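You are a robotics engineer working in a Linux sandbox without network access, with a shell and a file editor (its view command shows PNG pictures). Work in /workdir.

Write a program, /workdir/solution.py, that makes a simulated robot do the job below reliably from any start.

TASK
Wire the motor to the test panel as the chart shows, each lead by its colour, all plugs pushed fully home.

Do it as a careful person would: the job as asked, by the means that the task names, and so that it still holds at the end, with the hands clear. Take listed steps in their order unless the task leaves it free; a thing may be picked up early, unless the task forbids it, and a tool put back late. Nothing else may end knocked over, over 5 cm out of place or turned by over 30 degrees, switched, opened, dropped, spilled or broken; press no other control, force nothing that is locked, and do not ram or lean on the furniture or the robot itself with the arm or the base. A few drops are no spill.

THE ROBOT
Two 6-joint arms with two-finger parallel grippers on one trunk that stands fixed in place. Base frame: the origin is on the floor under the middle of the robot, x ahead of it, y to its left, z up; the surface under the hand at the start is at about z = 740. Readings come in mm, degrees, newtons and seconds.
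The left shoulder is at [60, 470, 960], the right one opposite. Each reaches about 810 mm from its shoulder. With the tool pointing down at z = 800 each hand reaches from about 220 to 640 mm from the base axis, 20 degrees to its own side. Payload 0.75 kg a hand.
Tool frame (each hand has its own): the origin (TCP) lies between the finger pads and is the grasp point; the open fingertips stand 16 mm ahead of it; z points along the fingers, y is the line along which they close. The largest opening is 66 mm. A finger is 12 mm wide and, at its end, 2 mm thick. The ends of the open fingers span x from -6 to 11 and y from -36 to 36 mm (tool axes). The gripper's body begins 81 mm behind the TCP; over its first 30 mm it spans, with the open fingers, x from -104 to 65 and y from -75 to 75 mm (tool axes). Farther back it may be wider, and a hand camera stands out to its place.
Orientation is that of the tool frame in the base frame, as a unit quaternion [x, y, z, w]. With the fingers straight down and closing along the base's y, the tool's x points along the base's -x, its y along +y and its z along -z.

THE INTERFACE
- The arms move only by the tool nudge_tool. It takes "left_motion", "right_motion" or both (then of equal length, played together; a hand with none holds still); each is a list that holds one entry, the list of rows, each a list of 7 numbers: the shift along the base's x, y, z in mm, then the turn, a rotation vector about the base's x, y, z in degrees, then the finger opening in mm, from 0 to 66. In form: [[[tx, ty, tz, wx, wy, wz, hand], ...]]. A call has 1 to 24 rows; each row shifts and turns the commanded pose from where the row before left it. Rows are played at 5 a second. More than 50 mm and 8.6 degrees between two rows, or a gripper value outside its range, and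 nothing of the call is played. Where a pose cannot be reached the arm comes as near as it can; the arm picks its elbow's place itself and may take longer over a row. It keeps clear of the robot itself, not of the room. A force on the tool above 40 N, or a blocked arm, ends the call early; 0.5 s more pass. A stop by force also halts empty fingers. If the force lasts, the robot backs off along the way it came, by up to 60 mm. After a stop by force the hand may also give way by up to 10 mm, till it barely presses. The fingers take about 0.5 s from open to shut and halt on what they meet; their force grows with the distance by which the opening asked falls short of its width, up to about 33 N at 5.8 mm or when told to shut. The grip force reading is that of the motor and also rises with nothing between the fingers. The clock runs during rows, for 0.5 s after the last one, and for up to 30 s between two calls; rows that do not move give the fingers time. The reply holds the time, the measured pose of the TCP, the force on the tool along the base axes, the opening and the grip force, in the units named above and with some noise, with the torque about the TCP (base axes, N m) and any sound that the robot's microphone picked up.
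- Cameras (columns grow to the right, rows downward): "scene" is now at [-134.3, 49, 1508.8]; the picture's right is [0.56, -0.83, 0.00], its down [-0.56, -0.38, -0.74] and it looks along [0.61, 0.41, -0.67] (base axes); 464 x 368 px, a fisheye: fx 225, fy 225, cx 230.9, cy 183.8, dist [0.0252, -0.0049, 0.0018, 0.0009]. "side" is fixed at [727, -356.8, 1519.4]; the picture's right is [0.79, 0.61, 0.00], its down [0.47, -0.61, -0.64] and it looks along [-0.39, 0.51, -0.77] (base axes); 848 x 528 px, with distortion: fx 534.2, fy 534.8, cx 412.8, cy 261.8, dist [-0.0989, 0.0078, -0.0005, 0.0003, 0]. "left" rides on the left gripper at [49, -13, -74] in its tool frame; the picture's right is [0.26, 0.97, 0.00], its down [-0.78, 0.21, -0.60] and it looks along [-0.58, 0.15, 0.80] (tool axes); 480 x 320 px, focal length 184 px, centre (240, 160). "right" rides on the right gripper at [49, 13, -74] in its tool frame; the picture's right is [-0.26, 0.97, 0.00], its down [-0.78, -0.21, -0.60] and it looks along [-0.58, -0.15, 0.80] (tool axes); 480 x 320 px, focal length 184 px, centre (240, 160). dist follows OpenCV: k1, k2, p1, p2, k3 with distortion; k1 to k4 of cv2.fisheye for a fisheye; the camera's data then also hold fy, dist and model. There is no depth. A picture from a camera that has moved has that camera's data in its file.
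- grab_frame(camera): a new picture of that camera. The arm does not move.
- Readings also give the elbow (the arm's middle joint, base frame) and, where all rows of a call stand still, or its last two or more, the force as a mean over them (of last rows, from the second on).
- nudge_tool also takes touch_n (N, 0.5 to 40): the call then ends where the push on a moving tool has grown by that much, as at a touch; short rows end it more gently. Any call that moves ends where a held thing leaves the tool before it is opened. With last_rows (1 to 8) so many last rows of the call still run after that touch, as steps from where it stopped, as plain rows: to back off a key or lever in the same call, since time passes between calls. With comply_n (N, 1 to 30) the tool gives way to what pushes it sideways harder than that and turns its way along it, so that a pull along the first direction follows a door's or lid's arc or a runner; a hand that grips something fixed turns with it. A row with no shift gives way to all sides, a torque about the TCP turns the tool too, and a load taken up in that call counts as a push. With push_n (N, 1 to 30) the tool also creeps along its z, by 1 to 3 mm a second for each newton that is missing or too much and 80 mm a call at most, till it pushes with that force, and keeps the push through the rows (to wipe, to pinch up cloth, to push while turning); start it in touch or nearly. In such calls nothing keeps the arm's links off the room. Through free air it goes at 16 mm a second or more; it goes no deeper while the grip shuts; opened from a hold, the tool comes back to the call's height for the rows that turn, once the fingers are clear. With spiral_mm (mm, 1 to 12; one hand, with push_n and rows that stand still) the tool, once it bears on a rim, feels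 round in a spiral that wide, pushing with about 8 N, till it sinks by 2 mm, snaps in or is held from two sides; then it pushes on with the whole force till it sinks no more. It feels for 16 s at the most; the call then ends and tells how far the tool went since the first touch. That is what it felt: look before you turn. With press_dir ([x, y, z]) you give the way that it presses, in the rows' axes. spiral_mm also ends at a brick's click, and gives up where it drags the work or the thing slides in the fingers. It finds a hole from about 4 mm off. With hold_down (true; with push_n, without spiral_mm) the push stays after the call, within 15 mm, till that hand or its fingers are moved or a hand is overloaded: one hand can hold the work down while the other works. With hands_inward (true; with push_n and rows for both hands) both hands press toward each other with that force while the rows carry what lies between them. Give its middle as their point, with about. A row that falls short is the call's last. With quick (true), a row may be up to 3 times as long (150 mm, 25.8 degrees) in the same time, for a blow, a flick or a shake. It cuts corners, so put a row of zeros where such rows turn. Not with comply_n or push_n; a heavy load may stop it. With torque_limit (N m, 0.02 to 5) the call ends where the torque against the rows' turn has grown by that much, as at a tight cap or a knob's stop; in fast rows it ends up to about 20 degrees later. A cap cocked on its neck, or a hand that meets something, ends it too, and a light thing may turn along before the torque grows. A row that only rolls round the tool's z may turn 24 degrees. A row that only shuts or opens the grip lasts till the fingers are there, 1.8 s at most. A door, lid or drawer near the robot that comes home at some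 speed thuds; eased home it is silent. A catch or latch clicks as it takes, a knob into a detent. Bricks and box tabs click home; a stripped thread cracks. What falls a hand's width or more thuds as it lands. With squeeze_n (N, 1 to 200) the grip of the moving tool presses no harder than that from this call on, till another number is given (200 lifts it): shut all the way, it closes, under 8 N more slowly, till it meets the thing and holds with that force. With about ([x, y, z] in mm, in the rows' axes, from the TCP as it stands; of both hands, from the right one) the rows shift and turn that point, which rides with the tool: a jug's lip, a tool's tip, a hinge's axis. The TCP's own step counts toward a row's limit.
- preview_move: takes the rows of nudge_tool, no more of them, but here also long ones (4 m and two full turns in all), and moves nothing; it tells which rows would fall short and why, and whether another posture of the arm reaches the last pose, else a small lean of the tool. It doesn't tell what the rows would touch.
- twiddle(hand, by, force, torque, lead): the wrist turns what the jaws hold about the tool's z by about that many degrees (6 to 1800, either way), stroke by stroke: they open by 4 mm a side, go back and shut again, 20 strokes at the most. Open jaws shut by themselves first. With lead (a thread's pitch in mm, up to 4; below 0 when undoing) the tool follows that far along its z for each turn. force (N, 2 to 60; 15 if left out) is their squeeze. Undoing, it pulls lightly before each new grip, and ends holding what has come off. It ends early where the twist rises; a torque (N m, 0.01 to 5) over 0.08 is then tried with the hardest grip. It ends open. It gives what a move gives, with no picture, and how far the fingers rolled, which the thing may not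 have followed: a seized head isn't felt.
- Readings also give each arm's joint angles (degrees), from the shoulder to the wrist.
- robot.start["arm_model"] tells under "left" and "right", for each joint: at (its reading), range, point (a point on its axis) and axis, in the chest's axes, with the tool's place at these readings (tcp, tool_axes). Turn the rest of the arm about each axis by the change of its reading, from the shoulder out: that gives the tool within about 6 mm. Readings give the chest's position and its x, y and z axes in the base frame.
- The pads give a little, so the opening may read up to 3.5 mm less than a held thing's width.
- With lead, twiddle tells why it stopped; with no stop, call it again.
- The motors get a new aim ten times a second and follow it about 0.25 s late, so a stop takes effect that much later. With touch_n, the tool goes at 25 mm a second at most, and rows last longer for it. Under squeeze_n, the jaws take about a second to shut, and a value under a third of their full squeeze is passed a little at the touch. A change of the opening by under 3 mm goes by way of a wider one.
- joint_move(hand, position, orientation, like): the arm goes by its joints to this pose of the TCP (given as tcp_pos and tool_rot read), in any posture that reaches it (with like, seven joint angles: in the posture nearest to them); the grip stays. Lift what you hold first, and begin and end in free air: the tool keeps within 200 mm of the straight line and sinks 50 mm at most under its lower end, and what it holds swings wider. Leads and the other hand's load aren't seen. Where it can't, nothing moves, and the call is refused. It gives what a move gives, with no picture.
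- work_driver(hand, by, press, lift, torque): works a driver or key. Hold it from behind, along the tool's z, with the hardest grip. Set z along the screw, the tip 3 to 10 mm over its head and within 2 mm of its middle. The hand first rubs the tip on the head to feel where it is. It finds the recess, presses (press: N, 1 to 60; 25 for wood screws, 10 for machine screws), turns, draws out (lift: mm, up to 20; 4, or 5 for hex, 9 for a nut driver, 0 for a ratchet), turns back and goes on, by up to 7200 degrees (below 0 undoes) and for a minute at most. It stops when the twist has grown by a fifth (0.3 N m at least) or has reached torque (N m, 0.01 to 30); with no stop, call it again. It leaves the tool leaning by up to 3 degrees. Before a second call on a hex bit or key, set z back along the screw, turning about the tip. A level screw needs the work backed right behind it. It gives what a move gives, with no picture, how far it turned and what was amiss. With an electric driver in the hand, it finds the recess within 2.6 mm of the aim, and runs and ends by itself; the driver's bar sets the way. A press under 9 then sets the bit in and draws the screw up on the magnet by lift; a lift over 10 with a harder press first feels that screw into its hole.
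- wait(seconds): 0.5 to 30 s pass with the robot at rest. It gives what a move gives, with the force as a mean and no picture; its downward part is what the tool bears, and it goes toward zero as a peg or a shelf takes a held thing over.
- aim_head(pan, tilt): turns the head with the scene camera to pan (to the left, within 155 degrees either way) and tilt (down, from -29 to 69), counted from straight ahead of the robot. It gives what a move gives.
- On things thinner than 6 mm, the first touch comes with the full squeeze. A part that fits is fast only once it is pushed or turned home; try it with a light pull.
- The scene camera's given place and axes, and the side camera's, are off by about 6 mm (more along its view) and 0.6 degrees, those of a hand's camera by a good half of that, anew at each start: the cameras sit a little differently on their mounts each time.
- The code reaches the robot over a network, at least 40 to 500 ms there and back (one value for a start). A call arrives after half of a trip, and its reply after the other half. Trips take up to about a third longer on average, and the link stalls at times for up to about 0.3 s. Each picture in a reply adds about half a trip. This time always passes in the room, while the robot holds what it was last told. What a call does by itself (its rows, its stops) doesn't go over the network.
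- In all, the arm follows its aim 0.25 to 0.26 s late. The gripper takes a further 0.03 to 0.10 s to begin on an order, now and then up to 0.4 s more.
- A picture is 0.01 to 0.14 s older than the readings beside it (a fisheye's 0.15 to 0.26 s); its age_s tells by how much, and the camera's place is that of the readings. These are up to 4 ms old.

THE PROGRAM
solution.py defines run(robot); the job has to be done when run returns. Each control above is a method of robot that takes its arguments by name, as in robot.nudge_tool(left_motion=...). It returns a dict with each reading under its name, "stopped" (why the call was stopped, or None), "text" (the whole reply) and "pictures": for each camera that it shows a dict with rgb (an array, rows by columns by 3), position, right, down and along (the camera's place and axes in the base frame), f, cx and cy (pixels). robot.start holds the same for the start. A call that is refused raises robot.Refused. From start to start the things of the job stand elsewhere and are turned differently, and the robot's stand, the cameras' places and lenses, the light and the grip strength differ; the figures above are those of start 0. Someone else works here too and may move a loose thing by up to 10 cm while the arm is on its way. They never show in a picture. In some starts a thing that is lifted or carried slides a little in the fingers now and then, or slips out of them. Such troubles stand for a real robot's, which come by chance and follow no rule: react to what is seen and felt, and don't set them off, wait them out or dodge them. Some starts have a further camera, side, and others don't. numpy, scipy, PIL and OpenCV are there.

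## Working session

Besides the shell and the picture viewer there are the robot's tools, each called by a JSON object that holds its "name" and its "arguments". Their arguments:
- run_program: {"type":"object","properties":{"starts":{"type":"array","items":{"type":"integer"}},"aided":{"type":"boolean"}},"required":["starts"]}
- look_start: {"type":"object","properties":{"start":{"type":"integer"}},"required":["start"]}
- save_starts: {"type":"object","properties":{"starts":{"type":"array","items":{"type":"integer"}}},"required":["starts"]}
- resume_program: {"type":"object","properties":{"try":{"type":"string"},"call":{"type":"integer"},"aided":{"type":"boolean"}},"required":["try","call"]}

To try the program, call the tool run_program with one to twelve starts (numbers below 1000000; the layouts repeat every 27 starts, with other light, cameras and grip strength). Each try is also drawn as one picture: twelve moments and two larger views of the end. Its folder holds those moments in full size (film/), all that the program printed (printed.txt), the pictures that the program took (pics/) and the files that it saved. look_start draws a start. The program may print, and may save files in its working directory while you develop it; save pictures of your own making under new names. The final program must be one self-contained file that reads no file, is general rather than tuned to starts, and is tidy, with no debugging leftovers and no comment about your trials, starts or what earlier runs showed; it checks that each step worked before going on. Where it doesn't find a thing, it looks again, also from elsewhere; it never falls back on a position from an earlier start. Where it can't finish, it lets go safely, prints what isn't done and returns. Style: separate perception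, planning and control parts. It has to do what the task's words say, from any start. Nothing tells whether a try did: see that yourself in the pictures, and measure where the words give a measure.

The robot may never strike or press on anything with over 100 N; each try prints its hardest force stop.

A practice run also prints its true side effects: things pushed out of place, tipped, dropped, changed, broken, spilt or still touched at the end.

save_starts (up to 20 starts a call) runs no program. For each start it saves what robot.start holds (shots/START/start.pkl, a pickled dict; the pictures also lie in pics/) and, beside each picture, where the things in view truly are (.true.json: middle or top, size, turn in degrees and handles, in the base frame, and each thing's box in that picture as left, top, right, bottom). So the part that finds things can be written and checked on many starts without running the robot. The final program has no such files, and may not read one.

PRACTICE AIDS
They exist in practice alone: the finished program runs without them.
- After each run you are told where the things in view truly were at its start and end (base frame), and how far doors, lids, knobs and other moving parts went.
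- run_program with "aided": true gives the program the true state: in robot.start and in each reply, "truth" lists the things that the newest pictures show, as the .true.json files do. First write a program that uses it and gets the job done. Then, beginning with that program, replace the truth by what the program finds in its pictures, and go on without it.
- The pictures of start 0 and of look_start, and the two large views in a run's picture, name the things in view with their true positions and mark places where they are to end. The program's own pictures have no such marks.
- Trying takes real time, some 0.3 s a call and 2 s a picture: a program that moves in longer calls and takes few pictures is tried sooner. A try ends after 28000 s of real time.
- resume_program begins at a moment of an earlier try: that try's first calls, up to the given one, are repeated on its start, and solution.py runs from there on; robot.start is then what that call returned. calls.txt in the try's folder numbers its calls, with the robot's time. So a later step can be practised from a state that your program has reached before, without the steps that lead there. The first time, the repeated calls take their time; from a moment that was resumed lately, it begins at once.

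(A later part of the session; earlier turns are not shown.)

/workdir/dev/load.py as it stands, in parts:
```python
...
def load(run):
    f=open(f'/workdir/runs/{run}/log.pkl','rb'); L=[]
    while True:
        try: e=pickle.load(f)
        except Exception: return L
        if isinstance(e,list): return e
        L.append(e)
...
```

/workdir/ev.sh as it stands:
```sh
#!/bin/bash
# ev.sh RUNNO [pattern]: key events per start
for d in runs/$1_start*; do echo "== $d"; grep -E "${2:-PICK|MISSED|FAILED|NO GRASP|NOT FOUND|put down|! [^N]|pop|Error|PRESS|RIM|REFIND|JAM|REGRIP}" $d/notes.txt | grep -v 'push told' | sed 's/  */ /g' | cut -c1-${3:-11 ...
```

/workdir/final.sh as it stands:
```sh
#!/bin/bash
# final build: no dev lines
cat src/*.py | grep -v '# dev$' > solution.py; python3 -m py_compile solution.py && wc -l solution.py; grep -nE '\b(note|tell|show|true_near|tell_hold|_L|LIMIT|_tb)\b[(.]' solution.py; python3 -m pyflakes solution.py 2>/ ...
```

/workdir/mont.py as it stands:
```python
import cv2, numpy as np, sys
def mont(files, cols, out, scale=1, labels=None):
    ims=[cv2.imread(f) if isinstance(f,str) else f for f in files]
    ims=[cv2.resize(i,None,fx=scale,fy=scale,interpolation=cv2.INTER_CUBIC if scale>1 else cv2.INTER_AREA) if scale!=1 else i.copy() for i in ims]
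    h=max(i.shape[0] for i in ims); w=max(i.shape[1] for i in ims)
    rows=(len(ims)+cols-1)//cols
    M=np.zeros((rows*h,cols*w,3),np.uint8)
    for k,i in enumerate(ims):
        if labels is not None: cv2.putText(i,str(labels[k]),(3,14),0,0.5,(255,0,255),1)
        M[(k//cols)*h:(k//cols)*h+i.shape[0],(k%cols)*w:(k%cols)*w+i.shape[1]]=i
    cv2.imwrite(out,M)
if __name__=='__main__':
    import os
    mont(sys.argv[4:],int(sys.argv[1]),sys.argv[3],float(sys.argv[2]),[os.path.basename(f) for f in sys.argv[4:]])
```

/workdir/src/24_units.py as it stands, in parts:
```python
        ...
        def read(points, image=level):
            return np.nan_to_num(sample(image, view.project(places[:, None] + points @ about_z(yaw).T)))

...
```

{"name": "run_program", "arguments": {"starts": [270017,20,24,8112,23,19], "aided": true}}

```text
start 270017: the program ran to its end; ended at 608 s after 412 calls; force stops 0; side effects: none; picture: runs/026_start270017/film.png
truly, at the start (base frame, mm): red test lead middle [410.0, 168.0, 743.0]; red plug middle [429.0, 259.0, 746.0], turned 149.0 degrees; red plug middle [469.0, 240.0, 746.0], turned 147.0 degrees; yellow test lead middle [337.0, 69.0, 744.0]; yellow plug middle [313.0, 191.0, 746.0], turned -179.0 degrees; yellow plug middle [357.0, 192.0, 746.0], turned -178.0 degrees; blue test lead middle [400.0, -121.0, 742.0]; blue plug middle [328.0, -23.0, 746.0], turned 38.0 degrees; blue plug middle [367.0, -3.0, 746.0], turned 26.0 degrees; green test lead middle [455.0, -196.0, 744.0]; green plug middle [417.0, -270.0, 746.0], turned -19.0 degrees; green plug middle [460.0, -279.0, 746.0], turned -12.0 degrees; black test lead middle [355.0, -250.0, 742.0]; black plug middle [324.0, -378.0,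 746.0], turned 176.0 degrees; black plug middle [368.0, -381.0, 746.0], turned -1.0 degrees; rewound motor middle [581.0, -263.0, 785.0], turned -94.0 degrees
truly, at the end (base frame, mm): red test lead middle [560.0, 175.0, 816.0]; red plug middle [560.0, 125.0, 795.0], turned -22.0 degrees; yellow test lead middle [546.0, 111.0, 814.0]; yellow plug middle [560.0, -50.0, 795.0], turned -38.0 degrees; yellow plug middle [560.0, 305.0, 795.0], turned 158.0 degrees; blue test lead middle [547.0, -214.0, 825.0]; blue plug middle [560.0, -100.0, 795.0], turned -12.0 degrees; blue plug middle [532.0, -329.0, 795.0], turned -162.0 degrees; green test lead middle [565.0, -274.0, 848.0]; green plug middle [534.0, -285.0, 795.0], turned 179.0 degrees; green plug middle [538.0, -235.0, 795.0], turned -169.0 degrees; black test lead middle [570.0, -45.0, 817.0]; black plug middle [540.0, -191.0, 795.0], turned -177.0 degrees; black plug middle [560.0, 75.0, 795.0], turned 38.0 degrees; green work sock middle [503.0, -601.0, 743.0], its own corners (two of the hem, then the upper outer ends) [[319.0, -548.0, 746.0], [500.0, -690.0, 742.0], [705.0, -597.0, 744.0], [669.0, -526.0, 747.0]], the middle of its top edge [476.0, -587.0, 743.0], 100% lying open; green work sock middle [502.0, -746.0, 743.0], its own corners (two of the hem, then the upper outer ends) [[320.0, -687.0, 746.0], [496.0, -835.0, 742.0], [704.0, -749.0, 744.0], [670.0, -677.0, 747.0]], the middle of its top edge [476.0, -731.0, 743.0], 100% lying open
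All ten plugs are home.
FAILED red@83 wall 842 cpu 48

start 20: the program ran to its end; ended at 595 s after 376 calls; force stops 0; side effects: none; picture: runs/026_start20/film.png
truly, at the start (base frame, mm): red test lead middle [392.0, 76.0, 744.0]; red plug middle [394.0, 164.0, 746.0], turned 168.0 degrees; red plug middle [415.0, 167.0, 746.0], turned 176.0 degrees; yellow test lead middle [344.0, 61.0, 743.0]; yellow plug middle [268.0, 178.0, 746.0], turned 23.0 degrees; yellow plug middle [311.0, 191.0, 746.0], turned 24.0 degrees; blue test lead middle [390.0, -210.0, 742.0]; blue plug middle [347.0, -96.0, 746.0], turned -170.0 degrees; blue plug middle [390.0, -88.0, 746.0], turned -174.0 degrees; green test lead middle [362.0, -142.0, 747.0]; green plug middle [342.0, -221.0, 746.0], turned 1.0 degrees; green plug middle [386.0, -221.0, 746.0], turned 1.0 degrees; black test lead middle [299.0, -238.0, 742.0]; black plug middle [255.0, -361.0, 746.0], turned 166.0 degrees; black plug middle [298.0, -371.0, 746.0], turned -13.0 degrees; rewound motor middle [575.0, -253.0, 785.0], turned -97.0 degrees
truly, at the end (base frame, mm): red test lead middle [490.0, 174.0, 839.0]; red plug middle [510.0, 125.0, 795.0], turned -23.0 degrees; red plug middle [510.0, 255.0, 795.0], turned -128.0 degrees; yellow test lead middle [520.0, 135.0, 847.0]; yellow plug middle [510.0, -50.0, 795.0], turned 35.0 degrees; yellow plug middle [510.0, 305.0, 795.0], turned 10.0 degrees; blue test lead middle [535.0, -221.0, 842.0]; blue plug middle [510.0, -100.0, 795.0], turned -22.0 degrees; blue plug middle [521.0, -315.0, 795.0], turned -89.0 degrees; green test lead middle [563.0, -257.0, 838.0]; green plug middle [533.0, -222.0, 795.0], turned -173.0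 degrees; green plug middle [527.0, -272.0, 795.0], turned -103.0 degrees; black test lead middle [517.0, -56.0, 815.0]; black plug middle [539.0, -178.0, 795.0], turned 175.0 degrees; black plug middle [510.0, 75.0, 795.0], turned -2.0 degrees; green work sock middle [453.0, -601.0, 743.0], its own corners (two of the hem, then the upper outer ends) [[269.0, -548.0, 746.0], [450.0, -690.0, 742.0], [655.0, -597.0, 744.0], [619.0, -526.0, 747.0]], the middle of its top edge [427.0, -586.0, 743.0], 100% lying open
All ten plugs are home.
wall 852 cpu 42

start 24: the program ran to its end; ended at 796 s after 481 calls; force stops 0; side effects: none; picture: runs/026_start24/film.png
truly, at the start (base frame, mm): red test lead middle [512.0, 247.0, 743.0]; red plug middle [464.0, 314.0, 746.0], turned -141.0 degrees; red plug middle [498.0, 342.0, 746.0], turned 40.0 degrees; yellow test lead middle [278.0, 296.0, 740.0]; yellow plug middle [347.0, 415.0, 746.0], turned -40.0 degrees; yellow plug middle [380.0, 387.0, 746.0], turned -40.0 degrees; blue test lead middle [451.0, -21.0, 742.0]; blue plug middle [402.0, 57.0, 746.0], turned -149.0 degrees; blue plug middle [440.0, 80.0, 746.0], turned -154.0 degrees; green test lead middle [457.0, -116.0, 743.0]; green plug middle [412.0, -185.0, 746.0], turned -17.0 degrees; green plug middle [454.0, -198.0, 746.0], turned 162.0 degrees; black test lead middle [335.0, -143.0, 742.0]; black plug middle [297.0, -269.0, 746.0], turned 172.0 degrees; black plug middle [340.0, -275.0, 746.0], turned -6.0 degrees; rewound motor middle [576.0, -158.0, 785.0], turned -91.0 degrees
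truly, at the end (base frame, mm): red test lead middle [562.0, 295.0, 867.0]; red plug middle [560.0, 355.0, 795.0], turned 41.0 degrees; red plug middle [560.0, 225.0, 795.0], turned -13.0 degrees; yellow test lead middle [561.0, 213.0, 846.0]; yellow plug middle [560.0, 50.0, 795.0], turned 2.0 degrees; yellow plug middle [560.0, 405.0, 795.0], turned -63.0 degrees; blue test lead middle [553.0, -106.0, 840.0]; blue plug middle [560.0, 0.0, 795.0], turned 1.0 degrees; blue plug middle [530.0, -226.0, 795.0], turned -23.0 degrees; green test lead middle [546.0, -142.0, 863.0]; green plug middle [531.0, -182.0, 795.0], turned 176.0 degrees; green plug middle [532.0, -132.0, 795.0], turned -151.0 degrees; black test lead middle [551.0, 20.0, 816.0]; black plug middle [532.0, -88.0, 795.0], turned -175.0 degrees; black plug middle [560.0, 175.0, 795.0], turned 40.0 degrees; green work sock middle [503.0, -501.0, 743.0], its own corners (two of the hem, then the upper outer ends) [[319.0, -448.0, 746.0], [500.0, -590.0, 742.0], [705.0, -497.0, 744.0], [669.0, -426.0, 747.0]], the middle of its top edge [476.0, -487.0, 743.0], 100% lying open
All ten plugs are home.
FAILED red@82 CROSS yello@309 CROSS yello@315 FAILED black@360 FAILED black@386 PRESS AMMET@449 REGRIP @456 wall 1090 cpu 85

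start 8112: the program ran to its end; ended at 636 s after 420 calls; force stops 0; side effects: none; picture: runs/026_start8112/film.png
truly, at the start (base frame, mm): red test lead middle [360.0, 305.0, 743.0]; red plug middle [311.0, 384.0, 746.0], turned -163.0 degrees; red plug middle [353.0, 398.0, 746.0], turned 21.0 degrees; yellow test lead middle [365.0, 170.0, 742.0]; yellow plug middle [265.0, 264.0, 746.0], turned -144.0 degrees; yellow plug middle [300.0, 291.0, 746.0], turned 38.0 degrees; blue test lead middle [286.0, -66.0, 742.0]; blue plug middle [337.0, 44.0, 746.0], turned 147.0 degrees; blue plug middle [374.0, 20.0, 746.0], turned 144.0 degrees; green test lead middle [405.0, -61.0, 743.0]; green plug middle [362.0, -130.0, 746.0], turned -18.0 degrees; green plug middle [403.0, -144.0, 746.0], turned 160.0 degrees; black test lead middle [222.0, -28.0, 743.0]; black plug middle [209.0, -164.0, 746.0], turned -176.0 degrees; black plug middle [257.0, -150.0, 749.0], turned -55.0 degrees; rewound motor middle [525.0, -171.0, 785.0], turned -102.0 degrees
truly, at the end (base frame, mm): red test lead middle [490.0, 288.0, 842.0]; red plug middle [460.0, 355.0, 795.0], turned -48.0 degrees; red plug middle [460.0, 225.0, 795.0], turned -65.0 degrees; yellow test lead middle [454.0, 209.0, 828.0]; yellow plug middle [460.0, 50.0, 795.0], turned -26.0 degrees; yellow plug middle [460.0, 405.0, 795.0], turned -176.0 degrees; blue test lead middle [447.0, -95.0, 808.0]; blue plug middle [460.0, 0.0, 795.0], turned -19.0 degrees; blue plug middle [467.0, -229.0, 795.0], turned -47.0 degrees; green test lead middle [511.0, -177.0, 844.0]; green plug middle [486.0, -137.0, 795.0], turned -163.0 degrees; green plug middle [476.0, -186.0, 795.0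], turned -106.0 degrees; black test lead middle [468.0, 38.0, 822.0]; black plug middle [496.0, -94.0, 795.0], turned 106.0 degrees; black plug middle [460.0, 175.0, 795.0], turned -60.0 degrees; green work sock middle [403.0, -501.0, 743.0], its own corners (two of the hem, then the upper outer ends) [[219.0, -448.0, 746.0], [400.0, -590.0, 742.0], [605.0, -497.0, 744.0], [569.0, -426.0, 747.0]], the middle of its top edge [377.0, -486.0, 743.0], 100% lying open
All ten plugs are home.
FAILED blue@247 FAILED black@340 wall 888 cpu 69

start 23: the program ran to its end; ended at 699 s after 427 calls; force stops 0; side effects: none; picture: runs/026_start23/film.png
truly, at the start (base frame, mm): red test lead middle [463.0, 151.0, 743.0]; red plug middle [413.0, 229.0, 746.0], turned -162.0 degrees; red plug middle [454.0, 243.0, 746.0], turned 28.0 degrees; yellow test lead middle [337.0, 77.0, 742.0]; yellow plug middle [299.0, 209.0, 746.0], turned -174.0 degrees; yellow plug middle [343.0, 215.0, 746.0], turned 8.0 degrees; blue test lead middle [467.0, 2.0, 743.0]; blue plug middle [441.0, 113.0, 746.0], turned -175.0 degrees; blue plug middle [471.0, 129.0, 746.0], turned -180.0 degrees; green test lead middle [500.0, -127.0, 743.0]; green plug middle [455.0, -196.0, 746.0], turned -17.0 degrees; green plug middle [497.0, -209.0, 746.0], turned 162.0 degrees; black test lead middle [394.0, -79.0, 743.0]; black plug middle [306.0, -181.0, 746.0], turned 147.0 degrees; black plug middle [334.0, -191.0, 746.0], turned 142.0 degrees
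truly, at the end (base frame, mm): red test lead middle [565.0, 222.0, 817.0]; yellow test lead middle [558.0, 161.0, 823.0]; yellow plug middle [560.0, 0.0, 795.0], turned -18.0 degrees; blue test lead middle [570.0, -175.0, 825.0]; blue plug middle [594.0, -302.0, 795.0], turned -31.0 degrees; blue plug middle [560.0, -50.0, 795.0], turned -52.0 degrees; green test lead middle [615.0, -233.0, 848.0]; green plug middle [587.0, -258.0, 795.0], turned 166.0 degrees; green plug middle [579.0, -209.0, 795.0], turned -131.0 degrees; black test lead middle [561.0, -28.0, 829.0]; black plug middle [572.0, -165.0, 795.0], turned 173.0 degrees; black plug middle [560.0, 125.0, 795.0], turned -136.0 degrees; green work sock middle [503.0, -551.0, 743.0], its own corners (two of the hem, then the upper outer ends) [[319.0, -498.0, 746.0], [500.0, -640.0, 742.0], [705.0, -547.0, 744.0], [669.0, -476.0, 747.0]], the middle of its top edge [476.0, -537.0, 743.0], 100% lying open; green work sock middle [502.0, -696.0, 743.0], its own corners (two of the hem, then the upper outer ends) [[320.0, -637.0, 746.0], [496.0, -785.0, 742.0], [704.0, -699.0, 744.0], [670.0, -627.0, 747.0]], the middle of its top edge [476.0, -681.0, 743.0], 100% lying open
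All ten plugs are home.
FAILED blue@211 CROSS blue@236 CROSS blue@242 CROSS blue@248 FAILED black@347 wall 1032 cpu 73

start 19: the program ran to its end; ended at 641 s after 391 calls; force stops 0; side effects: none; picture: runs/026_start19/film.png
truly, at the start (base frame, mm): red test lead middle [417.0, 146.0, 743.0]; red plug middle [389.0, 223.0, 746.0], turned -167.0 degrees; red plug middle [431.0, 233.0, 746.0], turned -169.0 degrees; yellow test lead middle [338.0, 171.0, 742.0]; yellow plug middle [277.0, 287.0, 746.0], turned -150.0 degrees; yellow plug middle [315.0, 309.0, 746.0], turned 31.0 degrees; blue test lead middle [356.0, -8.0, 744.0]; blue plug middle [418.0, 98.0, 746.0], turned 141.0 degrees; blue plug middle [450.0, 69.0, 746.0], turned 147.0 degrees; green test lead middle [366.0, -233.0, 743.0]; green plug middle [376.0, -316.0, 746.0], turned 25.0 degrees; green plug middle [416.0, -298.0, 746.0], turned -156.0 degrees; black test lead middle [319.0, -79.0, 744.0]; black plug middle [285.0, -203.0, 746.0], turned -178.0 degrees; black plug middle [329.0, -214.0, 746.0], turned 171.0 degrees; rewound motor middle [558.0, -299.0, 785.0], turned -109.0 degrees
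truly, at the end (base frame, mm): red test lead middle [514.0, 202.0, 852.0]; red plug middle [510.0, 255.0, 795.0], turned 2.0 degrees; red plug middle [510.0, 125.0, 795.0], turned -23.0 degrees; yellow test lead middle [503.0, 116.0, 825.0]; yellow plug middle [510.0, 305.0, 795.0], turned -28.0 degrees; yellow plug middle [510.0, -50.0, 795.0], turned -37.0 degrees; blue test lead middle [501.0, -228.0, 814.0]; blue plug middle [493.0, -349.0, 795.0], turned -61.0 degrees; blue plug middle [510.0, -100.0, 795.0], turned -91.0 degrees; green test lead middle [549.0, -293.0, 840.0]; green plug middle [524.0, -260.0, 795.0], turned -171.0 degrees; green plug middle [508.0, -307.0, 795.0], turned -127.0 degrees; black test lead middle [501.0, -94.0, 825.0]; black plug middle [539.0, -219.0, 795.0], turned 153.0 degrees; black plug middle [510.0, 75.0, 795.0], turned 112.0 degrees; green work sock middle [453.0, -601.0, 743.0], its own corners (two of the hem, then the upper outer ends) [[269.0, -548.0, 746.0], [450.0, -690.0, 742.0], [655.0, -597.0, 744.0], [619.0, -526.0, 747.0]], the middle of its top edge [426.0, -586.0, 743.0], 100% lying open
All ten plugs are home.
CROSS green@119 CROSS black@119 CROSS green@127 wall 957 cpu 44
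```

```bash
cd /workdir && mkdir -p bak/s026 && cp -r src bak/s026/ && cat > dev/t83.py <<'E'
exec(open('/workdir/dev/load.py').read())
for run in sys.argv[1:]:
    L=load(run); last={}
    for i,(n,k,r) in enumerate(L[-30:]):
        for t in r.get('truth') or []:
            if t['name'].endswith('plug'): last[(t['name'],int(round(t['centre'][1]/12)))]=(len(L)-30+i,t['centre'])
    print(run,len(L)); [print('  ',k[0],v) for k,v in sorted(last.items())]
E
python3 dev/t83.py 026_start270017 026_start23; ./ev.sh 026 'FAILED|MISSED|RIM|JAM|put down'
```

```text
026_start270017 413
   black plug (412, [540.0, -191.0, 795.0])
   black plug (412, [560.0, 75.0, 795.0])
   blue plug (412, [532.0, -329.0, 795.0])
   blue plug (412, [560.0, -100.0, 795.0])
   green plug (412, [534.0, -285.0, 795.0])
   green plug (412, [538.0, -235.0, 795.0])
   red plug (412, [560.0, 125.0, 795.0])
   red plug (409, [560.0, 255.0, 795.0])
   yellow plug (412, [560.0, -50.0, 795.0])
   yellow plug (412, [560.0, 305.0, 795.0])
   yellow plug (386, [560.0, 308.0, 823.0])
026_start23 428
   black plug (427, [572.0, -165.0, 795.0])
   black plug (427, [560.0, 125.0, 795.0])
   blue plug (427, [594.0, -302.0, 795.0])
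   blue plug (427, [560.0, -50.0, 795.0])
   green plug (427, [587.0, -258.0, 795.0])
   green plug (427, [579.0, -209.0, 795.0])
   red plug (421, [560.0, 175.0, 795.0])
   red plug (417, [560.0, 305.0, 795.0])
   yellow plug (427, [560.0, 0.0, 795.0])
   yellow plug (398, [543.0, 331.0, 889.0])
   yellow plug (417, [560.0, 355.0, 795.0])
== runs/026_start19
== runs/026_start20
== runs/026_start23
[205 330s] put down (array([419.3, -15. , 746. ]), np.float64(101.55655266258387))
[211 341s] FAILED blue LAMP OUT
[341 546s] put down (array([360.1, -15. , 746. ]), np.float64(-108.56828655758913))
[347 559s] FAILED black SUPPLY NEUTRAL
== runs/026_start24
[75 126s] put down (array([433.1, 260. , 746.4]), np.float64(82.29568237290047))
[82 137s] FAILED red AMMETER IN
[353 583s] put down (array([313.6, -40. , 746. ]), np.float64(-113.64104710283343))
[360 597s] FAILED black SUPPLY NEUTRAL
[379 633s] put down (array([313.6, -15. , 746. ]), np.float64(-120.30825204199861))
[386 643s] FAILED black SUPPLY NEUTRAL
== runs/026_start270017
[76 116s] put down (array([458.2, 210. , 746. ]), np.float64(48.19316591253773))
[83 126s] FAILED red AMMETER IN
== runs/026_start8112
[239 364s] put down (array([ 345. , -165. , 747.3]), np.float64(-82.15071967350522))
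[247 377s] FAILED blue FIELD IN
[333 494s] put down (array([285., -65., 746.]), np.float64(-115.18300796939957))
[340 504s] FAILED black SUPPLY NEUTRAL
```

```bash
cd /workdir && ./final.sh && cp solution.py bak/s026/solution.py && diff bak/s024/solution.py solution.py
```

```text
2045 solution.py
```

{"name": "run_program", "arguments": {"starts": [270023,270024,270025,270026,270027,270028,270029,270030,270031,270032,270033,270034]}}

```text
start 270023: the program ran to its end; ended at 699 s after 466 calls; force stops 0; side effects: none; picture: runs/027_start270023/film.png
truly, at the start (base frame, mm): red test lead middle [463.0, 151.0, 743.0]; red plug middle [413.0, 229.0, 746.0], turned -162.0 degrees; red plug middle [454.0, 243.0, 746.0], turned 28.0 degrees; yellow test lead middle [337.0, 77.0, 742.0]; yellow plug middle [299.0, 209.0, 746.0], turned -174.0 degrees; yellow plug middle [343.0, 215.0, 746.0], turned 8.0 degrees; blue test lead middle [467.0, 2.0, 743.0]; blue plug middle [441.0, 113.0, 746.0], turned -175.0 degrees; blue plug middle [471.0, 129.0, 746.0], turned -180.0 degrees; green test lead middle [500.0, -127.0, 743.0]; green plug middle [455.0, -196.0, 746.0], turned -17.0 degrees; green plug middle [497.0, -209.0, 746.0], turned 162.0 degrees; black test lead middle [394.0, -79.0, 743.0]; black plug middle [306.0, -181.0, 746.0], turned 147.0 degrees; black plug middle [334.0, -191.0, 746.0], turned 142.0 degrees; rewound motor middle [627.0, -226.0, 785.0], turned -81.0 degrees
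truly, at the end (base frame, mm): red test lead middle [553.0, 226.0, 814.0]; red plug middle [560.0, 175.0, 795.0], turned -8.0 degrees; red plug middle [560.0, 305.0, 795.0], turned -143.0 degrees; yellow test lead middle [558.0, 162.0, 829.0]; yellow plug middle [560.0, 0.0, 795.0], turned -31.0 degrees; yellow plug middle [560.0, 355.0, 795.0], turned -48.0 degrees; blue test lead middle [564.0, -174.0, 825.0]; blue plug middle [594.0, -302.0, 795.0], turned -36.0 degrees; blue plug middle [560.0, -50.0, 795.0], turned -23.0 degrees; green test lead middle [614.0, -224.0, 859.0]; green plug middle [579.0, -209.0, 795.0], turned -123.0 degrees; green plug middle [587.0, -258.0, 795.0], turned -143.0 degrees; black test lead middle [558.0, -31.0, 825.0]; black plug middle [572.0, -165.0, 795.0], turned 175.0 degrees; green work sock middle [503.0, -551.0, 743.0], its own corners (two of the hem, then the upper outer ends) [[319.0, -498.0, 746.0], [500.0, -640.0, 742.0], [705.0, -547.0, 744.0], [669.0, -476.0, 747.0]], the middle of its top edge [476.0, -537.0, 743.0], 100% lying open; green work sock middle [502.0, -696.0, 743.0], its own corners (two of the hem, then the upper outer ends) [[320.0, -637.0, 746.0], [496.0, -785.0, 742.0], [704.0, -699.0, 744.0], [670.0, -627.0, 747.0]], the middle of its top edge [476.0, -681.0, 743.0], 100% lying open
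All ten plugs are home.

start 270024: the program ran to its end; ended at 756 s after 480 calls; force stops 0; side effects: none; picture: runs/027_start270024/film.png
truly, at the start (base frame, mm): red test lead middle [512.0, 247.0, 743.0]; red plug middle [464.0, 314.0, 746.0], turned -141.0 degrees; red plug middle [498.0, 342.0, 746.0], turned 40.0 degrees; yellow test lead middle [278.0, 296.0, 740.0]; yellow plug middle [347.0, 415.0, 746.0], turned -40.0 degrees; yellow plug middle [380.0, 387.0, 746.0], turned -40.0 degrees; blue test lead middle [451.0, -21.0, 742.0]; blue plug middle [402.0, 57.0, 746.0], turned -149.0 degrees; blue plug middle [440.0, 80.0, 746.0], turned -154.0 degrees; green test lead middle [457.0, -116.0, 743.0]; green plug middle [412.0, -185.0, 746.0], turned -17.0 degrees; green plug middle [454.0, -198.0, 746.0], turned 162.0 degrees; black test lead middle [335.0, -143.0, 742.0]; black plug middle [297.0, -269.0, 746.0], turned 172.0 degrees; black plug middle [340.0, -275.0, 746.0], turned -6.0 degrees; rewound motor middle [576.0, -158.0, 785.0], turned -91.0 degrees
truly, at the end (base frame, mm): red test lead middle [552.0, 277.0, 875.0]; red plug middle [560.0, 225.0, 795.0], turned -13.0 degrees; red plug middle [560.0, 355.0, 795.0], turned -12.0 degrees; yellow test lead middle [545.0, 210.0, 821.0]; yellow plug middle [560.0, 50.0, 795.0], turned 1.0 degrees; yellow plug middle [560.0, 405.0, 795.0], turned -175.0 degrees; blue test lead middle [563.0, -114.0, 854.0]; blue plug middle [560.0, 0.0, 795.0], turned 8.0 degrees; blue plug middle [531.0, -226.0, 795.0], turned -12.0 degrees; green test lead middle [561.0, -175.0, 840.0]; green plug middle [531.0, -182.0, 795.0], turned -165.0 degrees; green plug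 middle [532.0, -132.0, 795.0], turned -161.0 degrees; black test lead middle [550.0, 23.0, 814.0]; black plug middle [532.0, -88.0, 795.0], turned -162.0 degrees; black plug middle [560.0, 175.0, 795.0], turned 32.0 degrees; green work sock middle [503.0, -501.0, 743.0], its own corners (two of the hem, then the upper outer ends) [[319.0, -448.0, 746.0], [500.0, -590.0, 742.0], [705.0, -497.0, 744.0], [669.0, -426.0, 747.0]], the middle of its top edge [476.0, -487.0, 743.0], 100% lying open
All ten plugs are home.

start 270025: the program ran to its end; ended at 801 s after 429 calls; force stops 0; side effects: none; picture: runs/027_start270025/film.png
truly, at the start (base frame, mm): red test lead middle [461.0, 162.0, 743.0]; red plug middle [422.0, 246.0, 746.0], turned -170.0 degrees; red plug middle [465.0, 255.0, 746.0], turned 16.0 degrees; yellow test lead middle [374.0, 95.0, 742.0]; yellow plug middle [305.0, 214.0, 746.0], turned -161.0 degrees; yellow plug middle [346.0, 229.0, 746.0], turned 22.0 degrees; blue test lead middle [530.0, -73.0, 760.0]; blue plug middle [435.0, -3.0, 746.0], turned 40.0 degrees; blue plug middle [469.0, 25.0, 746.0], turned 40.0 degrees; green test lead middle [480.0, -120.0, 743.0]; green plug middle [451.0, -198.0, 746.0], turned -5.0 degrees; green plug middle [495.0, -202.0, 746.0], turned 175.0 degrees; black test lead middle [318.0, -210.0, 742.0]; black plug middle [371.0, -331.0, 746.0], turned -147.0 degrees; black plug middle [408.0, -306.0, 746.0], turned 35.0 degrees; rewound motor middle [598.0, -232.0, 785.0], turned -94.0 degrees
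truly, at the end (base frame, mm): red test lead middle [554.0, 223.0, 814.0]; red plug middle [560.0, 175.0, 795.0], turned -7.0 degrees; red plug middle [560.0, 305.0, 795.0], turned -163.0 degrees; yellow test lead middle [553.0, 163.0, 821.0]; yellow plug middle [560.0, 0.0, 795.0], turned -19.0 degrees; yellow plug middle [560.0, 355.0, 795.0], turned -171.0 degrees; blue test lead middle [564.0, -169.0, 836.0]; blue plug middle [560.0, -50.0, 795.0], turned -6.0 degrees; blue plug middle [549.0, -297.0, 795.0], turned -15.0 degrees; green test lead middle [579.0, -247.0, 848.0]; green plug middle [552.0, -253.0, 795.0], turned -177.0 degrees; green plug middle [555.0, -204.0, 795.0], turned -160.0 degrees; black test lead middle [580.0, -19.0, 828.0]; black plug middle [558.0, -160.0, 795.0], turned -176.0 degrees; black plug middle [560.0, 125.0, 795.0], turned 19.0 degrees; green work sock middle [503.0, -551.0, 743.0], its own corners (two of the hem, then the upper outer ends) [[319.0, -498.0, 746.0], [500.0, -640.0, 742.0], [705.0, -547.0, 744.0], [669.0, -476.0, 747.0]], the middle of its top edge [477.0, -536.0, 743.0], 100% lying open
All ten plugs are home.

start 270026: the program ran to its end; ended at 658 s after 431 calls; force stops 0; side effects: none; picture: runs/027_start270026/film.png
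truly, at the start (base frame, mm): red test lead middle [426.0, 75.0, 744.0]; red plug middle [398.0, 163.0, 746.0], turned -177.0 degrees; red plug middle [441.0, 168.0, 746.0], turned -175.0 degrees; yellow test lead middle [400.0, 120.0, 742.0]; yellow plug middle [375.0, 255.0, 746.0], turned 179.0 degrees; yellow plug middle [419.0, 255.0, 746.0], turned 4.0 degrees; blue test lead middle [368.0, -196.0, 742.0]; blue plug middle [389.0, -75.0, 746.0], turned 161.0 degrees; blue plug middle [430.0, -90.0, 746.0], turned -20.0 degrees; green test lead middle [526.0, -212.0, 743.0]; green plug middle [461.0, -264.0, 746.0], turned -35.0 degrees; green plug middle [497.0, -289.0, 746.0], turned 144.0 degrees; black test lead middle [343.0, -268.0, 742.0]; black plug middle [398.0, -386.0, 746.0], turned -144.0 degrees; black plug middle [436.0, -364.0, 746.0], turned -142.0 degrees
truly, at the end (base frame, mm): red test lead middle [648.0, 133.0, 856.0]; red plug middle [610.0, 75.0, 795.0], turned -23.0 degrees; red plug middle [610.0, 205.0, 795.0], turned -14.0 degrees; yellow test lead middle [606.0, 74.0, 824.0]; yellow plug middle [610.0, -100.0, 795.0], turned 4.0 degrees; yellow plug middle [610.0, 255.0, 795.0], turned 152.0 degrees; blue test lead middle [613.0, -293.0, 814.0]; blue plug middle [610.0, -150.0, 795.0], turned -20.0 degrees; blue plug middle [609.0, -402.0, 795.0], turned 175.0 degrees; green test lead middle [637.0, -336.0, 865.0]; green plug middle [610.0, -308.0, 795.0], turned -166.0 degrees; green plug middle [610.0, -358.0, 795.0], turned 180.0 degrees; black test lead middle [621.0, -110.0, 823.0]; black plug middle [611.0, -264.0, 795.0], turned 157.0 degrees; black plug middle [610.0, 25.0, 795.0], turned 42.0 degrees; green work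 sock middle [553.0, -651.0, 743.0], its own corners (two of the hem, then the upper outer ends) [[369.0, -598.0, 746.0], [550.0, -740.0, 742.0], [755.0, -647.0, 744.0], [719.0, -576.0, 747.0]], the middle of its top edge [526.0, -637.0, 743.0], 100% lying open
All ten plugs are home.

start 270027: the program ran to its end; ended at 846 s after 480 calls; force stops 0; side effects: none; picture: runs/027_start270027/film.png
truly, at the start (base frame, mm): red test lead middle [364.0, 362.0, 743.0]; red plug middle [401.0, 448.0, 746.0], turned 142.0 degrees; red plug middle [436.0, 421.0, 746.0], turned -32.0 degrees; yellow test lead middle [261.0, 289.0, 742.0]; yellow plug middle [269.0, 426.0, 746.0], turned 167.0 degrees; yellow plug middle [312.0, 417.0, 746.0], turned -12.0 degrees; blue test lead middle [400.0, 63.0, 743.0]; blue plug middle [420.0, 184.0, 746.0], turned -19.0 degrees; blue plug middle [461.0, 169.0, 746.0], turned -22.0 degrees; green test lead middle [422.0, -7.0, 744.0]; green plug middle [391.0, -81.0, 746.0], turned -34.0 degrees; green plug middle [432.0, -93.0, 746.0], turned -6.0 degrees; black test lead middle [250.0, 5.0, 742.0]; black plug middle [282.0, -123.0, 746.0], turned -156.0 degrees; black plug middle [323.0, -105.0, 746.0], turned -156.0 degrees; rewound motor middle [537.0, -132.0, 785.0], turned -96.0 degrees
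truly, at the end (base frame, mm): red test lead middle [542.0, 335.0, 865.0]; red plug middle [510.0, 275.0, 795.0], turned 14.0 degrees; yellow test lead middle [508.0, 265.0, 828.0]; yellow plug middle [510.0, 100.0, 795.0], turned 1.0 degrees; yellow plug middle [510.0, 455.0, 795.0], turned -129.0 degrees; blue test lead middle [492.0, -88.0, 835.0]; blue plug middle [485.0, -196.0, 795.0], turned 151.0 degrees; blue plug middle [510.0, 50.0, 795.0], turned -129.0 degrees; green test lead middle [486.0, -102.0, 855.0]; green plug middle [490.0, -152.0, 795.0], turned 140.0 degrees; green plug middle [495.0, -102.0, 795.0], turned 155.0 degrees; black test lead middle [504.0, 85.0, 809.0]; black plug middle [500.0, -59.0, 795.0], turned 174.0 degrees; black plug middle [510.0, 225.0, 795.0], turned -163.0 degrees; green work sock middle [453.0, -451.0, 743.0], its own corners (two of the hem, then the upper outer ends) [[269.0, -398.0, 746.0], [450.0, -540.0, 742.0], [655.0, -447.0, 744.0], [619.0, -376.0, 747.0]], the middle of its top edge [426.0, -436.0, 743.0], 100% lying open; green work sock middle [452.0, -596.0, 743.0], its own corners (two of the hem, then the upper outer ends) [[270.0, -537.0, 746.0], [446.0, -685.0, 742.0], [654.0, -599.0, 744.0], [620.0, -527.0, 747.0]], the middle of its top edge [426.0, -580.0, 743.0], 100% lying open
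All ten plugs are home.

start 270028: the program ran to its end; ended at 633 s after 380 calls; force stops 0; side effects: none; picture: runs/027_start270028/film.png
truly, at the start (base frame, mm): red test lead middle [411.0, 344.0, 743.0]; red plug middle [370.0, 421.0, 746.0], turned -157.0 degrees; red plug middle [410.0, 439.0, 746.0], turned 25.0 degrees; yellow test lead middle [286.0, 271.0, 742.0]; yellow plug middle [233.0, 397.0, 746.0], turned -170.0 degrees; yellow plug middle [275.0, 408.0, 746.0], turned 16.0 degrees; blue test lead middle [292.0, 35.0, 744.0]; blue plug middle [331.0, 146.0, 748.0], turned -102.0 degrees; blue plug middle [367.0, 135.0, 746.0], turned -104.0 degrees; green test lead middle [324.0, -101.0, 743.0]; green plug middle [314.0, -184.0, 746.0], turned 13.0 degrees; green plug middle [357.0, -175.0, 746.0], turned -169.0 degrees; black test lead middle [308.0, 42.0, 742.0]; black plug middle [250.0, -76.0, 746.0], turned -23.0 degrees; black plug middle [291.0, -90.0, 746.0], turned 162.0 degrees; wiring chart middle [737.0, 130.0, 873.0], turned -91.0 degrees
truly, at the end (base frame, mm): red test lead middle [490.0, 337.0, 855.0]; red plug middle [460.0, 405.0, 795.0], turned -46.0 degrees; red plug middle [460.0, 275.0, 795.0], turned -137.0 degrees; yellow test lead middle [450.0, 263.0, 830.0]; yellow plug middle [460.0, 100.0, 795.0], turned -4.0 degrees; yellow plug middle [460.0, 455.0, 795.0], turned -177.0 degrees; blue test lead middle [476.0, -91.0, 819.0]; blue plug middle [493.0, -197.0, 795.0], turned 17.0 degrees; blue plug middle [460.0, 50.0, 795.0], turned -25.0 degrees; green test lead middle [525.0, -125.0, 856.0]; green plug middle [491.0, -103.0, 795.0], turned -159.0 degrees; green plug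 middle [492.0, -153.0, 795.0], turned -162.0 degrees; black test lead middle [509.0, 91.0, 837.0]; black plug middle [490.0, -59.0, 795.0], turned 153.0 degrees; black plug middle [460.0, 225.0, 795.0], turned -102.0 degrees; green work sock middle [403.0, -451.0, 743.0], its own corners (two of the hem, then the upper outer ends) [[219.0, -398.0, 746.0], [400.0, -540.0, 742.0], [605.0, -447.0, 744.0], [569.0, -376.0, 747.0]], the middle of its top edge [376.0, -436.0, 743.0], 100% lying open
All ten plugs are home.

start 270029: the program ran to its end; ended at 652 s after 411 calls; force stops 0; side effects: none; picture: runs/027_start270029/film.png
truly, at the start (base frame, mm): red test lead middle [410.0, 206.0, 743.0]; red plug middle [375.0, 290.0, 746.0], turned -167.0 degrees; red plug middle [418.0, 301.0, 746.0], turned 16.0 degrees; yellow test lead middle [277.0, 280.0, 742.0]; yellow plug middle [209.0, 399.0, 746.0], turned -161.0 degrees; yellow plug middle [250.0, 415.0, 746.0], turned 21.0 degrees; blue test lead middle [345.0, -48.0, 742.0]; blue plug middle [246.0, 30.0, 746.0], turned -153.0 degrees; blue plug middle [285.0, 50.0, 746.0], turned 37.0 degrees; green test lead middle [301.0, -84.0, 745.0]; green plug middle [326.0, -162.0, 746.0], turned -123.0 degrees; green plug middle [362.0, -140.0, 746.0], turned -143.0 degrees; black test lead middle [313.0, -157.0, 742.0]; black plug middle [270.0, -282.0, 746.0], turned 170.0 degrees; black plug middle [314.0, -289.0, 746.0], turned -2.0 degrees; rewound motor middle [500.0, -179.0, 785.0], turned -100.0 degrees
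truly, at the end (base frame, mm): red test lead middle [457.0, 275.0, 817.0]; red plug middle [460.0, 225.0, 795.0], turned -3.0 degrees; red plug middle [460.0, 355.0, 795.0], turned -151.0 degrees; yellow test lead middle [463.0, 215.0, 826.0]; yellow plug middle [460.0, 50.0, 795.0], turned -8.0 degrees; yellow plug middle [460.0, 405.0, 795.0], turned 175.0 degrees; blue test lead middle [460.0, -124.0, 821.0]; blue plug middle [460.0, 0.0, 795.0], turned -1.0 degrees; blue plug middle [443.0, -239.0, 795.0], turned -146.0 degrees; green test lead middle [488.0, -183.0, 838.0]; green plug middle [460.0, -147.0, 795.0], turned -172.0 degrees; green plug middle [451.0, -196.0, 795.0], turned -108.0 degrees; black test lead middle [468.0, 21.0, 812.0]; black plug middle [468.0, -103.0, 795.0], turned 172.0 degrees; black plug middle [460.0, 175.0, 795.0], turned -4.0 degrees; green work sock middle [403.0, -501.0, 743.0], its own corners (two of the hem, then the upper outer ends) [[219.0, -448.0, 746.0], [400.0, -590.0, 742.0], [605.0, -497.0, 744.0], [569.0, -426.0, 747.0]], the middle of its top edge [377.0, -486.0, 743.0], 100% lying open
All ten plugs are home.

start 270030: the program ran to its end; ended at 812 s after 511 calls; force stops 0; side effects: none; picture: runs/027_start270030/film.png
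truly, at the start (base frame, mm): red test lead middle [494.0, 240.0, 743.0]; red plug middle [459.0, 327.0, 746.0], turned -173.0 degrees; red plug middle [503.0, 333.0, 746.0], turned 13.0 degrees; yellow test lead middle [311.0, 111.0, 728.0]; yellow plug middle [356.0, 238.0, 746.0], turned -33.0 degrees; yellow plug middle [393.0, 214.0, 746.0], turned -33.0 degrees; blue test lead middle [428.0, -38.0, 743.0]; blue plug middle [457.0, 85.0, 746.0], turned -28.0 degrees; blue plug middle [494.0, 59.0, 746.0], turned -17.0 degrees; green test lead middle [468.0, -266.0, 743.0]; green plug middle [471.0, -349.0, 746.0], turned 19.0 degrees; green plug middle [513.0, -336.0, 746.0], turned -163.0 degrees; black test lead middle [395.0, -92.0, 743.0]; black plug middle [385.0, -224.0, 746.0], turned -165.0 degrees; black plug middle [431.0, -218.0, 746.0], turned 176.0 degrees; rewound motor middle [651.0, -297.0, 785.0], turned -109.0 degrees
truly, at the end (base frame, mm): red test lead middle [646.0, 184.0, 855.0]; red plug middle [610.0, 255.0, 795.0], turned -56.0 degrees; red plug middle [610.0, 125.0, 795.0], turned 165.0 degrees; yellow test lead middle [611.0, 130.0, 839.0]; yellow plug middle [610.0, -50.0, 795.0], turned -129.0 degrees; yellow plug middle [610.0, 305.0, 795.0], turned -49.0 degrees; blue test lead middle [589.0, -196.0, 832.0]; blue plug middle [610.0, -100.0, 795.0], turned -25.0 degrees; blue plug middle [586.0, -347.0, 795.0], turned -152.0 degrees; green test lead middle [612.0, -279.0, 875.0]; green plug middle [617.0, -259.0, 795.0], turned 146.0 degrees; green plug middle [600.0, -306.0, 795.0], turned -179.0 degrees; black test lead middle [602.0, -88.0, 833.0]; black plug middle [631.0, -217.0, 795.0], turned 146.0 degrees; black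 plug middle [610.0, 75.0, 795.0], turned -168.0 degrees; green work sock middle [553.0, -601.0, 743.0], its own corners (two of the hem, then the upper outer ends) [[369.0, -548.0, 746.0], [550.0, -690.0, 742.0], [755.0, -597.0, 744.0], [719.0, -526.0, 747.0]], the middle of its top edge [526.0, -587.0, 743.0], 100% lying open
All ten plugs are home.

start 270031: the program ran to its end; ended at 585 s after 372 calls; force stops 0; side effects: none; picture: runs/027_start270031/film.png
truly, at the start (base frame, mm): red test lead middle [412.0, 193.0, 743.0]; red plug middle [409.0, 286.0, 746.0], turned 167.0 degrees; red plug middle [452.0, 277.0, 746.0], turned -9.0 degrees; yellow test lead middle [300.0, 77.0, 742.0]; yellow plug middle [339.0, 209.0, 746.0], turned -26.0 degrees; yellow plug middle [379.0, 189.0, 746.0], turned -26.0 degrees; blue test lead middle [409.0, -70.0, 744.0]; blue plug middle [431.0, 51.0, 746.0], turned 159.0 degrees; blue plug middle [472.0, 35.0, 746.0], turned 164.0 degrees; green test lead middle [484.0, -168.0, 743.0]; green plug middle [447.0, -242.0, 746.0], turned -10.0 degrees; green plug middle [490.0, -250.0, 746.0], turned 169.0 degrees; black test lead middle [406.0, -127.0, 742.0]; black plug middle [327.0, -233.0, 746.0], turned 151.0 degrees; black plug middle [366.0, -253.0, 746.0], turned 140.0 degrees; rewound motor middle [598.0, -248.0, 785.0], turned -84.0 degrees
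truly, at the end (base frame, mm): red test lead middle [591.0, 185.0, 846.0]; red plug middle [560.0, 255.0, 795.0], turned -9.0 degrees; red plug middle [560.0, 125.0, 795.0], turned -116.0 degrees; yellow test lead middle [555.0, 110.0, 827.0]; yellow plug middle [560.0, -50.0, 795.0], turned -41.0 degrees; yellow plug middle [560.0, 305.0, 795.0], turned 173.0 degrees; blue test lead middle [558.0, -238.0, 818.0]; blue plug middle [560.0, -321.0, 795.0], turned -8.0 degrees; blue plug middle [560.0, -100.0, 795.0], turned 177.0 degrees; green test lead middle [582.0, -254.0, 853.0]; green plug middle [556.0, -277.0, 795.0], turned -177.0 degrees; green plug middle [551.0, -227.0, 795.0], turned -164.0 degrees; black test lead middle [568.0, -43.0, 826.0]; black plug middle [546.0, -184.0, 795.0], turned -167.0 degrees; black plug middle [560.0, 75.0, 795.0], turned -142.0 degrees; green work sock middle [503.0, -601.0, 743.0], its own corners (two of the hem, then the upper outer ends) [[319.0, -548.0, 746.0], [500.0, -690.0, 742.0], [705.0, -597.0, 744.0], [669.0, -526.0, 747.0]], the middle of its top edge [476.0, -587.0, 743.0], 100% lying open
All ten plugs are home.

start 270032: the program ran to its end; ended at 714 s after 388 calls; force stops 0; side effects: none; picture: runs/027_start270032/film.png
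truly, at the start (base frame, mm): red test lead middle [407.0, 271.0, 743.0]; red plug middle [378.0, 359.0, 746.0], turned 7.0 degrees; red plug middle [422.0, 363.0, 746.0], turned 6.0 degrees; yellow test lead middle [326.0, 195.0, 742.0]; yellow plug middle [226.0, 289.0, 746.0], turned -143.0 degrees; yellow plug middle [261.0, 316.0, 746.0], turned 38.0 degrees; blue test lead middle [270.0, -132.0, 742.0]; blue plug middle [269.0, -10.0, 746.0], turned 170.0 degrees; blue plug middle [313.0, -18.0, 746.0], turned 167.0 degrees; green test lead middle [344.0, -250.0, 743.0]; green plug middle [349.0, -333.0, 746.0], turned 20.0 degrees; green plug middle [391.0, -318.0, 746.0], turned -161.0 degrees; black test lead middle [218.0, -20.0, 742.0]; black plug middle [210.0, -152.0, 746.0], turned -175.0 degrees; black plug middle [253.0, -147.0, 746.0], turned -151.0 degrees; rewound motor middle [519.0, -201.0, 785.0], turned -91.0 degrees
truly, at the end (base frame, mm): red test lead middle [497.0, 238.0, 852.0]; red plug middle [460.0, 305.0, 795.0], turned -3.0 degrees; red plug middle [460.0, 175.0, 795.0], turned 136.0 degrees; yellow test lead middle [464.0, 172.0, 837.0]; yellow plug middle [460.0, 0.0, 795.0], turned -23.0 degrees; yellow plug middle [460.0, 355.0, 795.0], turned 173.0 degrees; blue test lead middle [472.0, -152.0, 846.0]; blue plug middle [460.0, -50.0, 795.0], turned -21.0 degrees; blue plug middle [473.0, -269.0, 795.0], turned -54.0 degrees; green test lead middle [509.0, -200.0, 838.0]; green plug middle [473.0, -225.0, 795.0], turned -164.0 degrees; green plug middle [474.0, -175.0, 795.0], turned -116.0 degrees; black test lead middle [476.0, -32.0, 835.0]; black plug middle [475.0, -131.0, 795.0], turned 137.0 degrees; black plug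 middle [460.0, 125.0, 795.0], turned -141.0 degrees; green work sock middle [403.0, -551.0, 743.0], its own corners (two of the hem, then the upper outer ends) [[219.0, -498.0, 746.0], [400.0, -640.0, 742.0], [605.0, -547.0, 744.0], [569.0, -476.0, 747.0]], the middle of its top edge [377.0, -536.0, 743.0], 100% lying open
All ten plugs are home.

start 270033: the program ran to its end; ended at 708 s after 453 calls; force stops 0; side effects: none; picture: runs/027_start270033/film.png
truly, at the start (base frame, mm): red test lead middle [426.0, 290.0, 743.0]; red plug middle [422.0, 383.0, 746.0], turned 167.0 degrees; red plug middle [465.0, 375.0, 746.0], turned -2.0 degrees; yellow test lead middle [386.0, 332.0, 742.0]; yellow plug middle [364.0, 451.0, 746.0], turned -154.0 degrees; yellow plug middle [403.0, 470.0, 746.0], turned 27.0 degrees; blue test lead middle [319.0, 0.0, 742.0]; blue plug middle [345.0, 120.0, 746.0], turned 157.0 degrees; blue plug middle [386.0, 103.0, 746.0], turned 154.0 degrees; green test lead middle [472.0, -76.0, 743.0]; green plug middle [429.0, -147.0, 746.0], turned -16.0 degrees; green plug middle [471.0, -159.0, 746.0], turned 163.0 degrees; black test lead middle [422.0, 66.0, 742.0]; black plug middle [372.0, -56.0, 746.0], turned 167.0 degrees; black plug middle [415.0, -66.0, 746.0], turned -12.0 degrees; rewound motor middle [620.0, -115.0, 785.0], turned -76.0 degrees
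truly, at the end (base frame, mm): red test lead middle [553.0, 322.0, 814.0]; red plug middle [560.0, 275.0, 795.0], turned 6.0 degrees; red plug middle [560.0, 405.0, 795.0], turned -176.0 degrees; yellow test lead middle [558.0, 265.0, 821.0]; yellow plug middle [560.0, 100.0, 795.0], turned -17.0 degrees; yellow plug middle [560.0, 455.0, 795.0], turned -60.0 degrees; blue test lead middle [606.0, -69.0, 844.0]; blue plug middle [560.0, 50.0, 795.0], turned -18.0 degrees; blue plug middle [592.0, -193.0, 795.0], turned 1.0 degrees; green test lead middle [610.0, -123.0, 838.0]; green plug middle [570.0, -102.0, 795.0], turned -128.0 degrees; green plug middle [582.0, -150.0, 795.0], turned -93.0 degrees; black test lead middle [562.0, 85.0, 818.0]; black plug middle [560.0, -59.0, 795.0], turned 149.0 degrees; black plug middle [560.0, 225.0, 795.0], turned -88.0 degrees; green work sock middle [503.0, -451.0, 743.0], its own corners (two of the hem, then the upper outer ends) [[319.0, -398.0, 746.0], [500.0, -540.0, 742.0], [705.0, -447.0, 744.0], [669.0, -376.0, 747.0]], the middle of its top edge [477.0, -436.0, 743.0], 100% lying open
All ten plugs are home.

start 270034: the program ran to its end; ended at 687 s after 399 calls; force stops 0; side effects: none; picture: runs/027_start270034/film.png
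truly, at the start (base frame, mm): red test lead middle [373.0, 262.0, 743.0]; red plug middle [401.0, 351.0, 746.0], turned 147.0 degrees; red plug middle [439.0, 328.0, 746.0], turned -26.0 degrees; yellow test lead middle [263.0, 207.0, 742.0]; yellow plug middle [249.0, 343.0, 746.0], turned 175.0 degrees; yellow plug middle [293.0, 340.0, 746.0], turned -3.0 degrees; blue test lead middle [363.0, -104.0, 742.0]; blue plug middle [296.0, -2.0, 746.0], turned -157.0 degrees; blue plug middle [336.0, 15.0, 746.0], turned 24.0 degrees; green test lead middle [426.0, -101.0, 744.0]; green plug middle [380.0, -170.0, 746.0], turned -42.0 degrees; green plug middle [422.0, -184.0, 746.0], turned -18.0 degrees; black test lead middle [346.0, -201.0, 742.0]; black plug middle [338.0, -315.0, 746.0], turned 160.0 degrees; black plug middle [379.0, -330.0, 746.0], turned 143.0 degrees; rewound motor middle [569.0, -202.0, 785.0], turned -86.0 degrees
truly, at the end (base frame, mm): red test lead middle [551.0, 238.0, 849.0]; red plug middle [510.0, 175.0, 795.0], turned 36.0 degrees; red plug middle [510.0, 305.0, 795.0], turned -10.0 degrees; yellow test lead middle [507.0, 162.0, 827.0]; yellow plug middle [510.0, 0.0, 795.0], turned -10.0 degrees; yellow plug middle [510.0, 355.0, 795.0], turned -152.0 degrees; blue test lead middle [527.0, -173.0, 842.0]; blue plug middle [510.0, -50.0, 795.0], turned -16.0 degrees; blue plug middle [529.0, -274.0, 795.0], turned -30.0 degrees; green test lead middle [558.0, -197.0, 837.0]; green plug middle [523.0, -180.0, 795.0], turned -174.0 degrees; green plug middle [526.0, -230.0, 795.0], turned -140.0 degrees; black test lead middle [503.0, -9.0, 812.0]; black plug middle [519.0, -136.0, 795.0], turned -163.0 degrees; black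 plug middle [510.0, 125.0, 795.0], turned -177.0 degrees; green work sock middle [453.0, -551.0, 743.0], its own corners (two of the hem, then the upper outer ends) [[269.0, -498.0, 746.0], [450.0, -640.0, 742.0], [655.0, -547.0, 744.0], [619.0, -476.0, 747.0]], the middle of its top edge [426.0, -536.0, 743.0], 100% lying open
All ten plugs are home.
```

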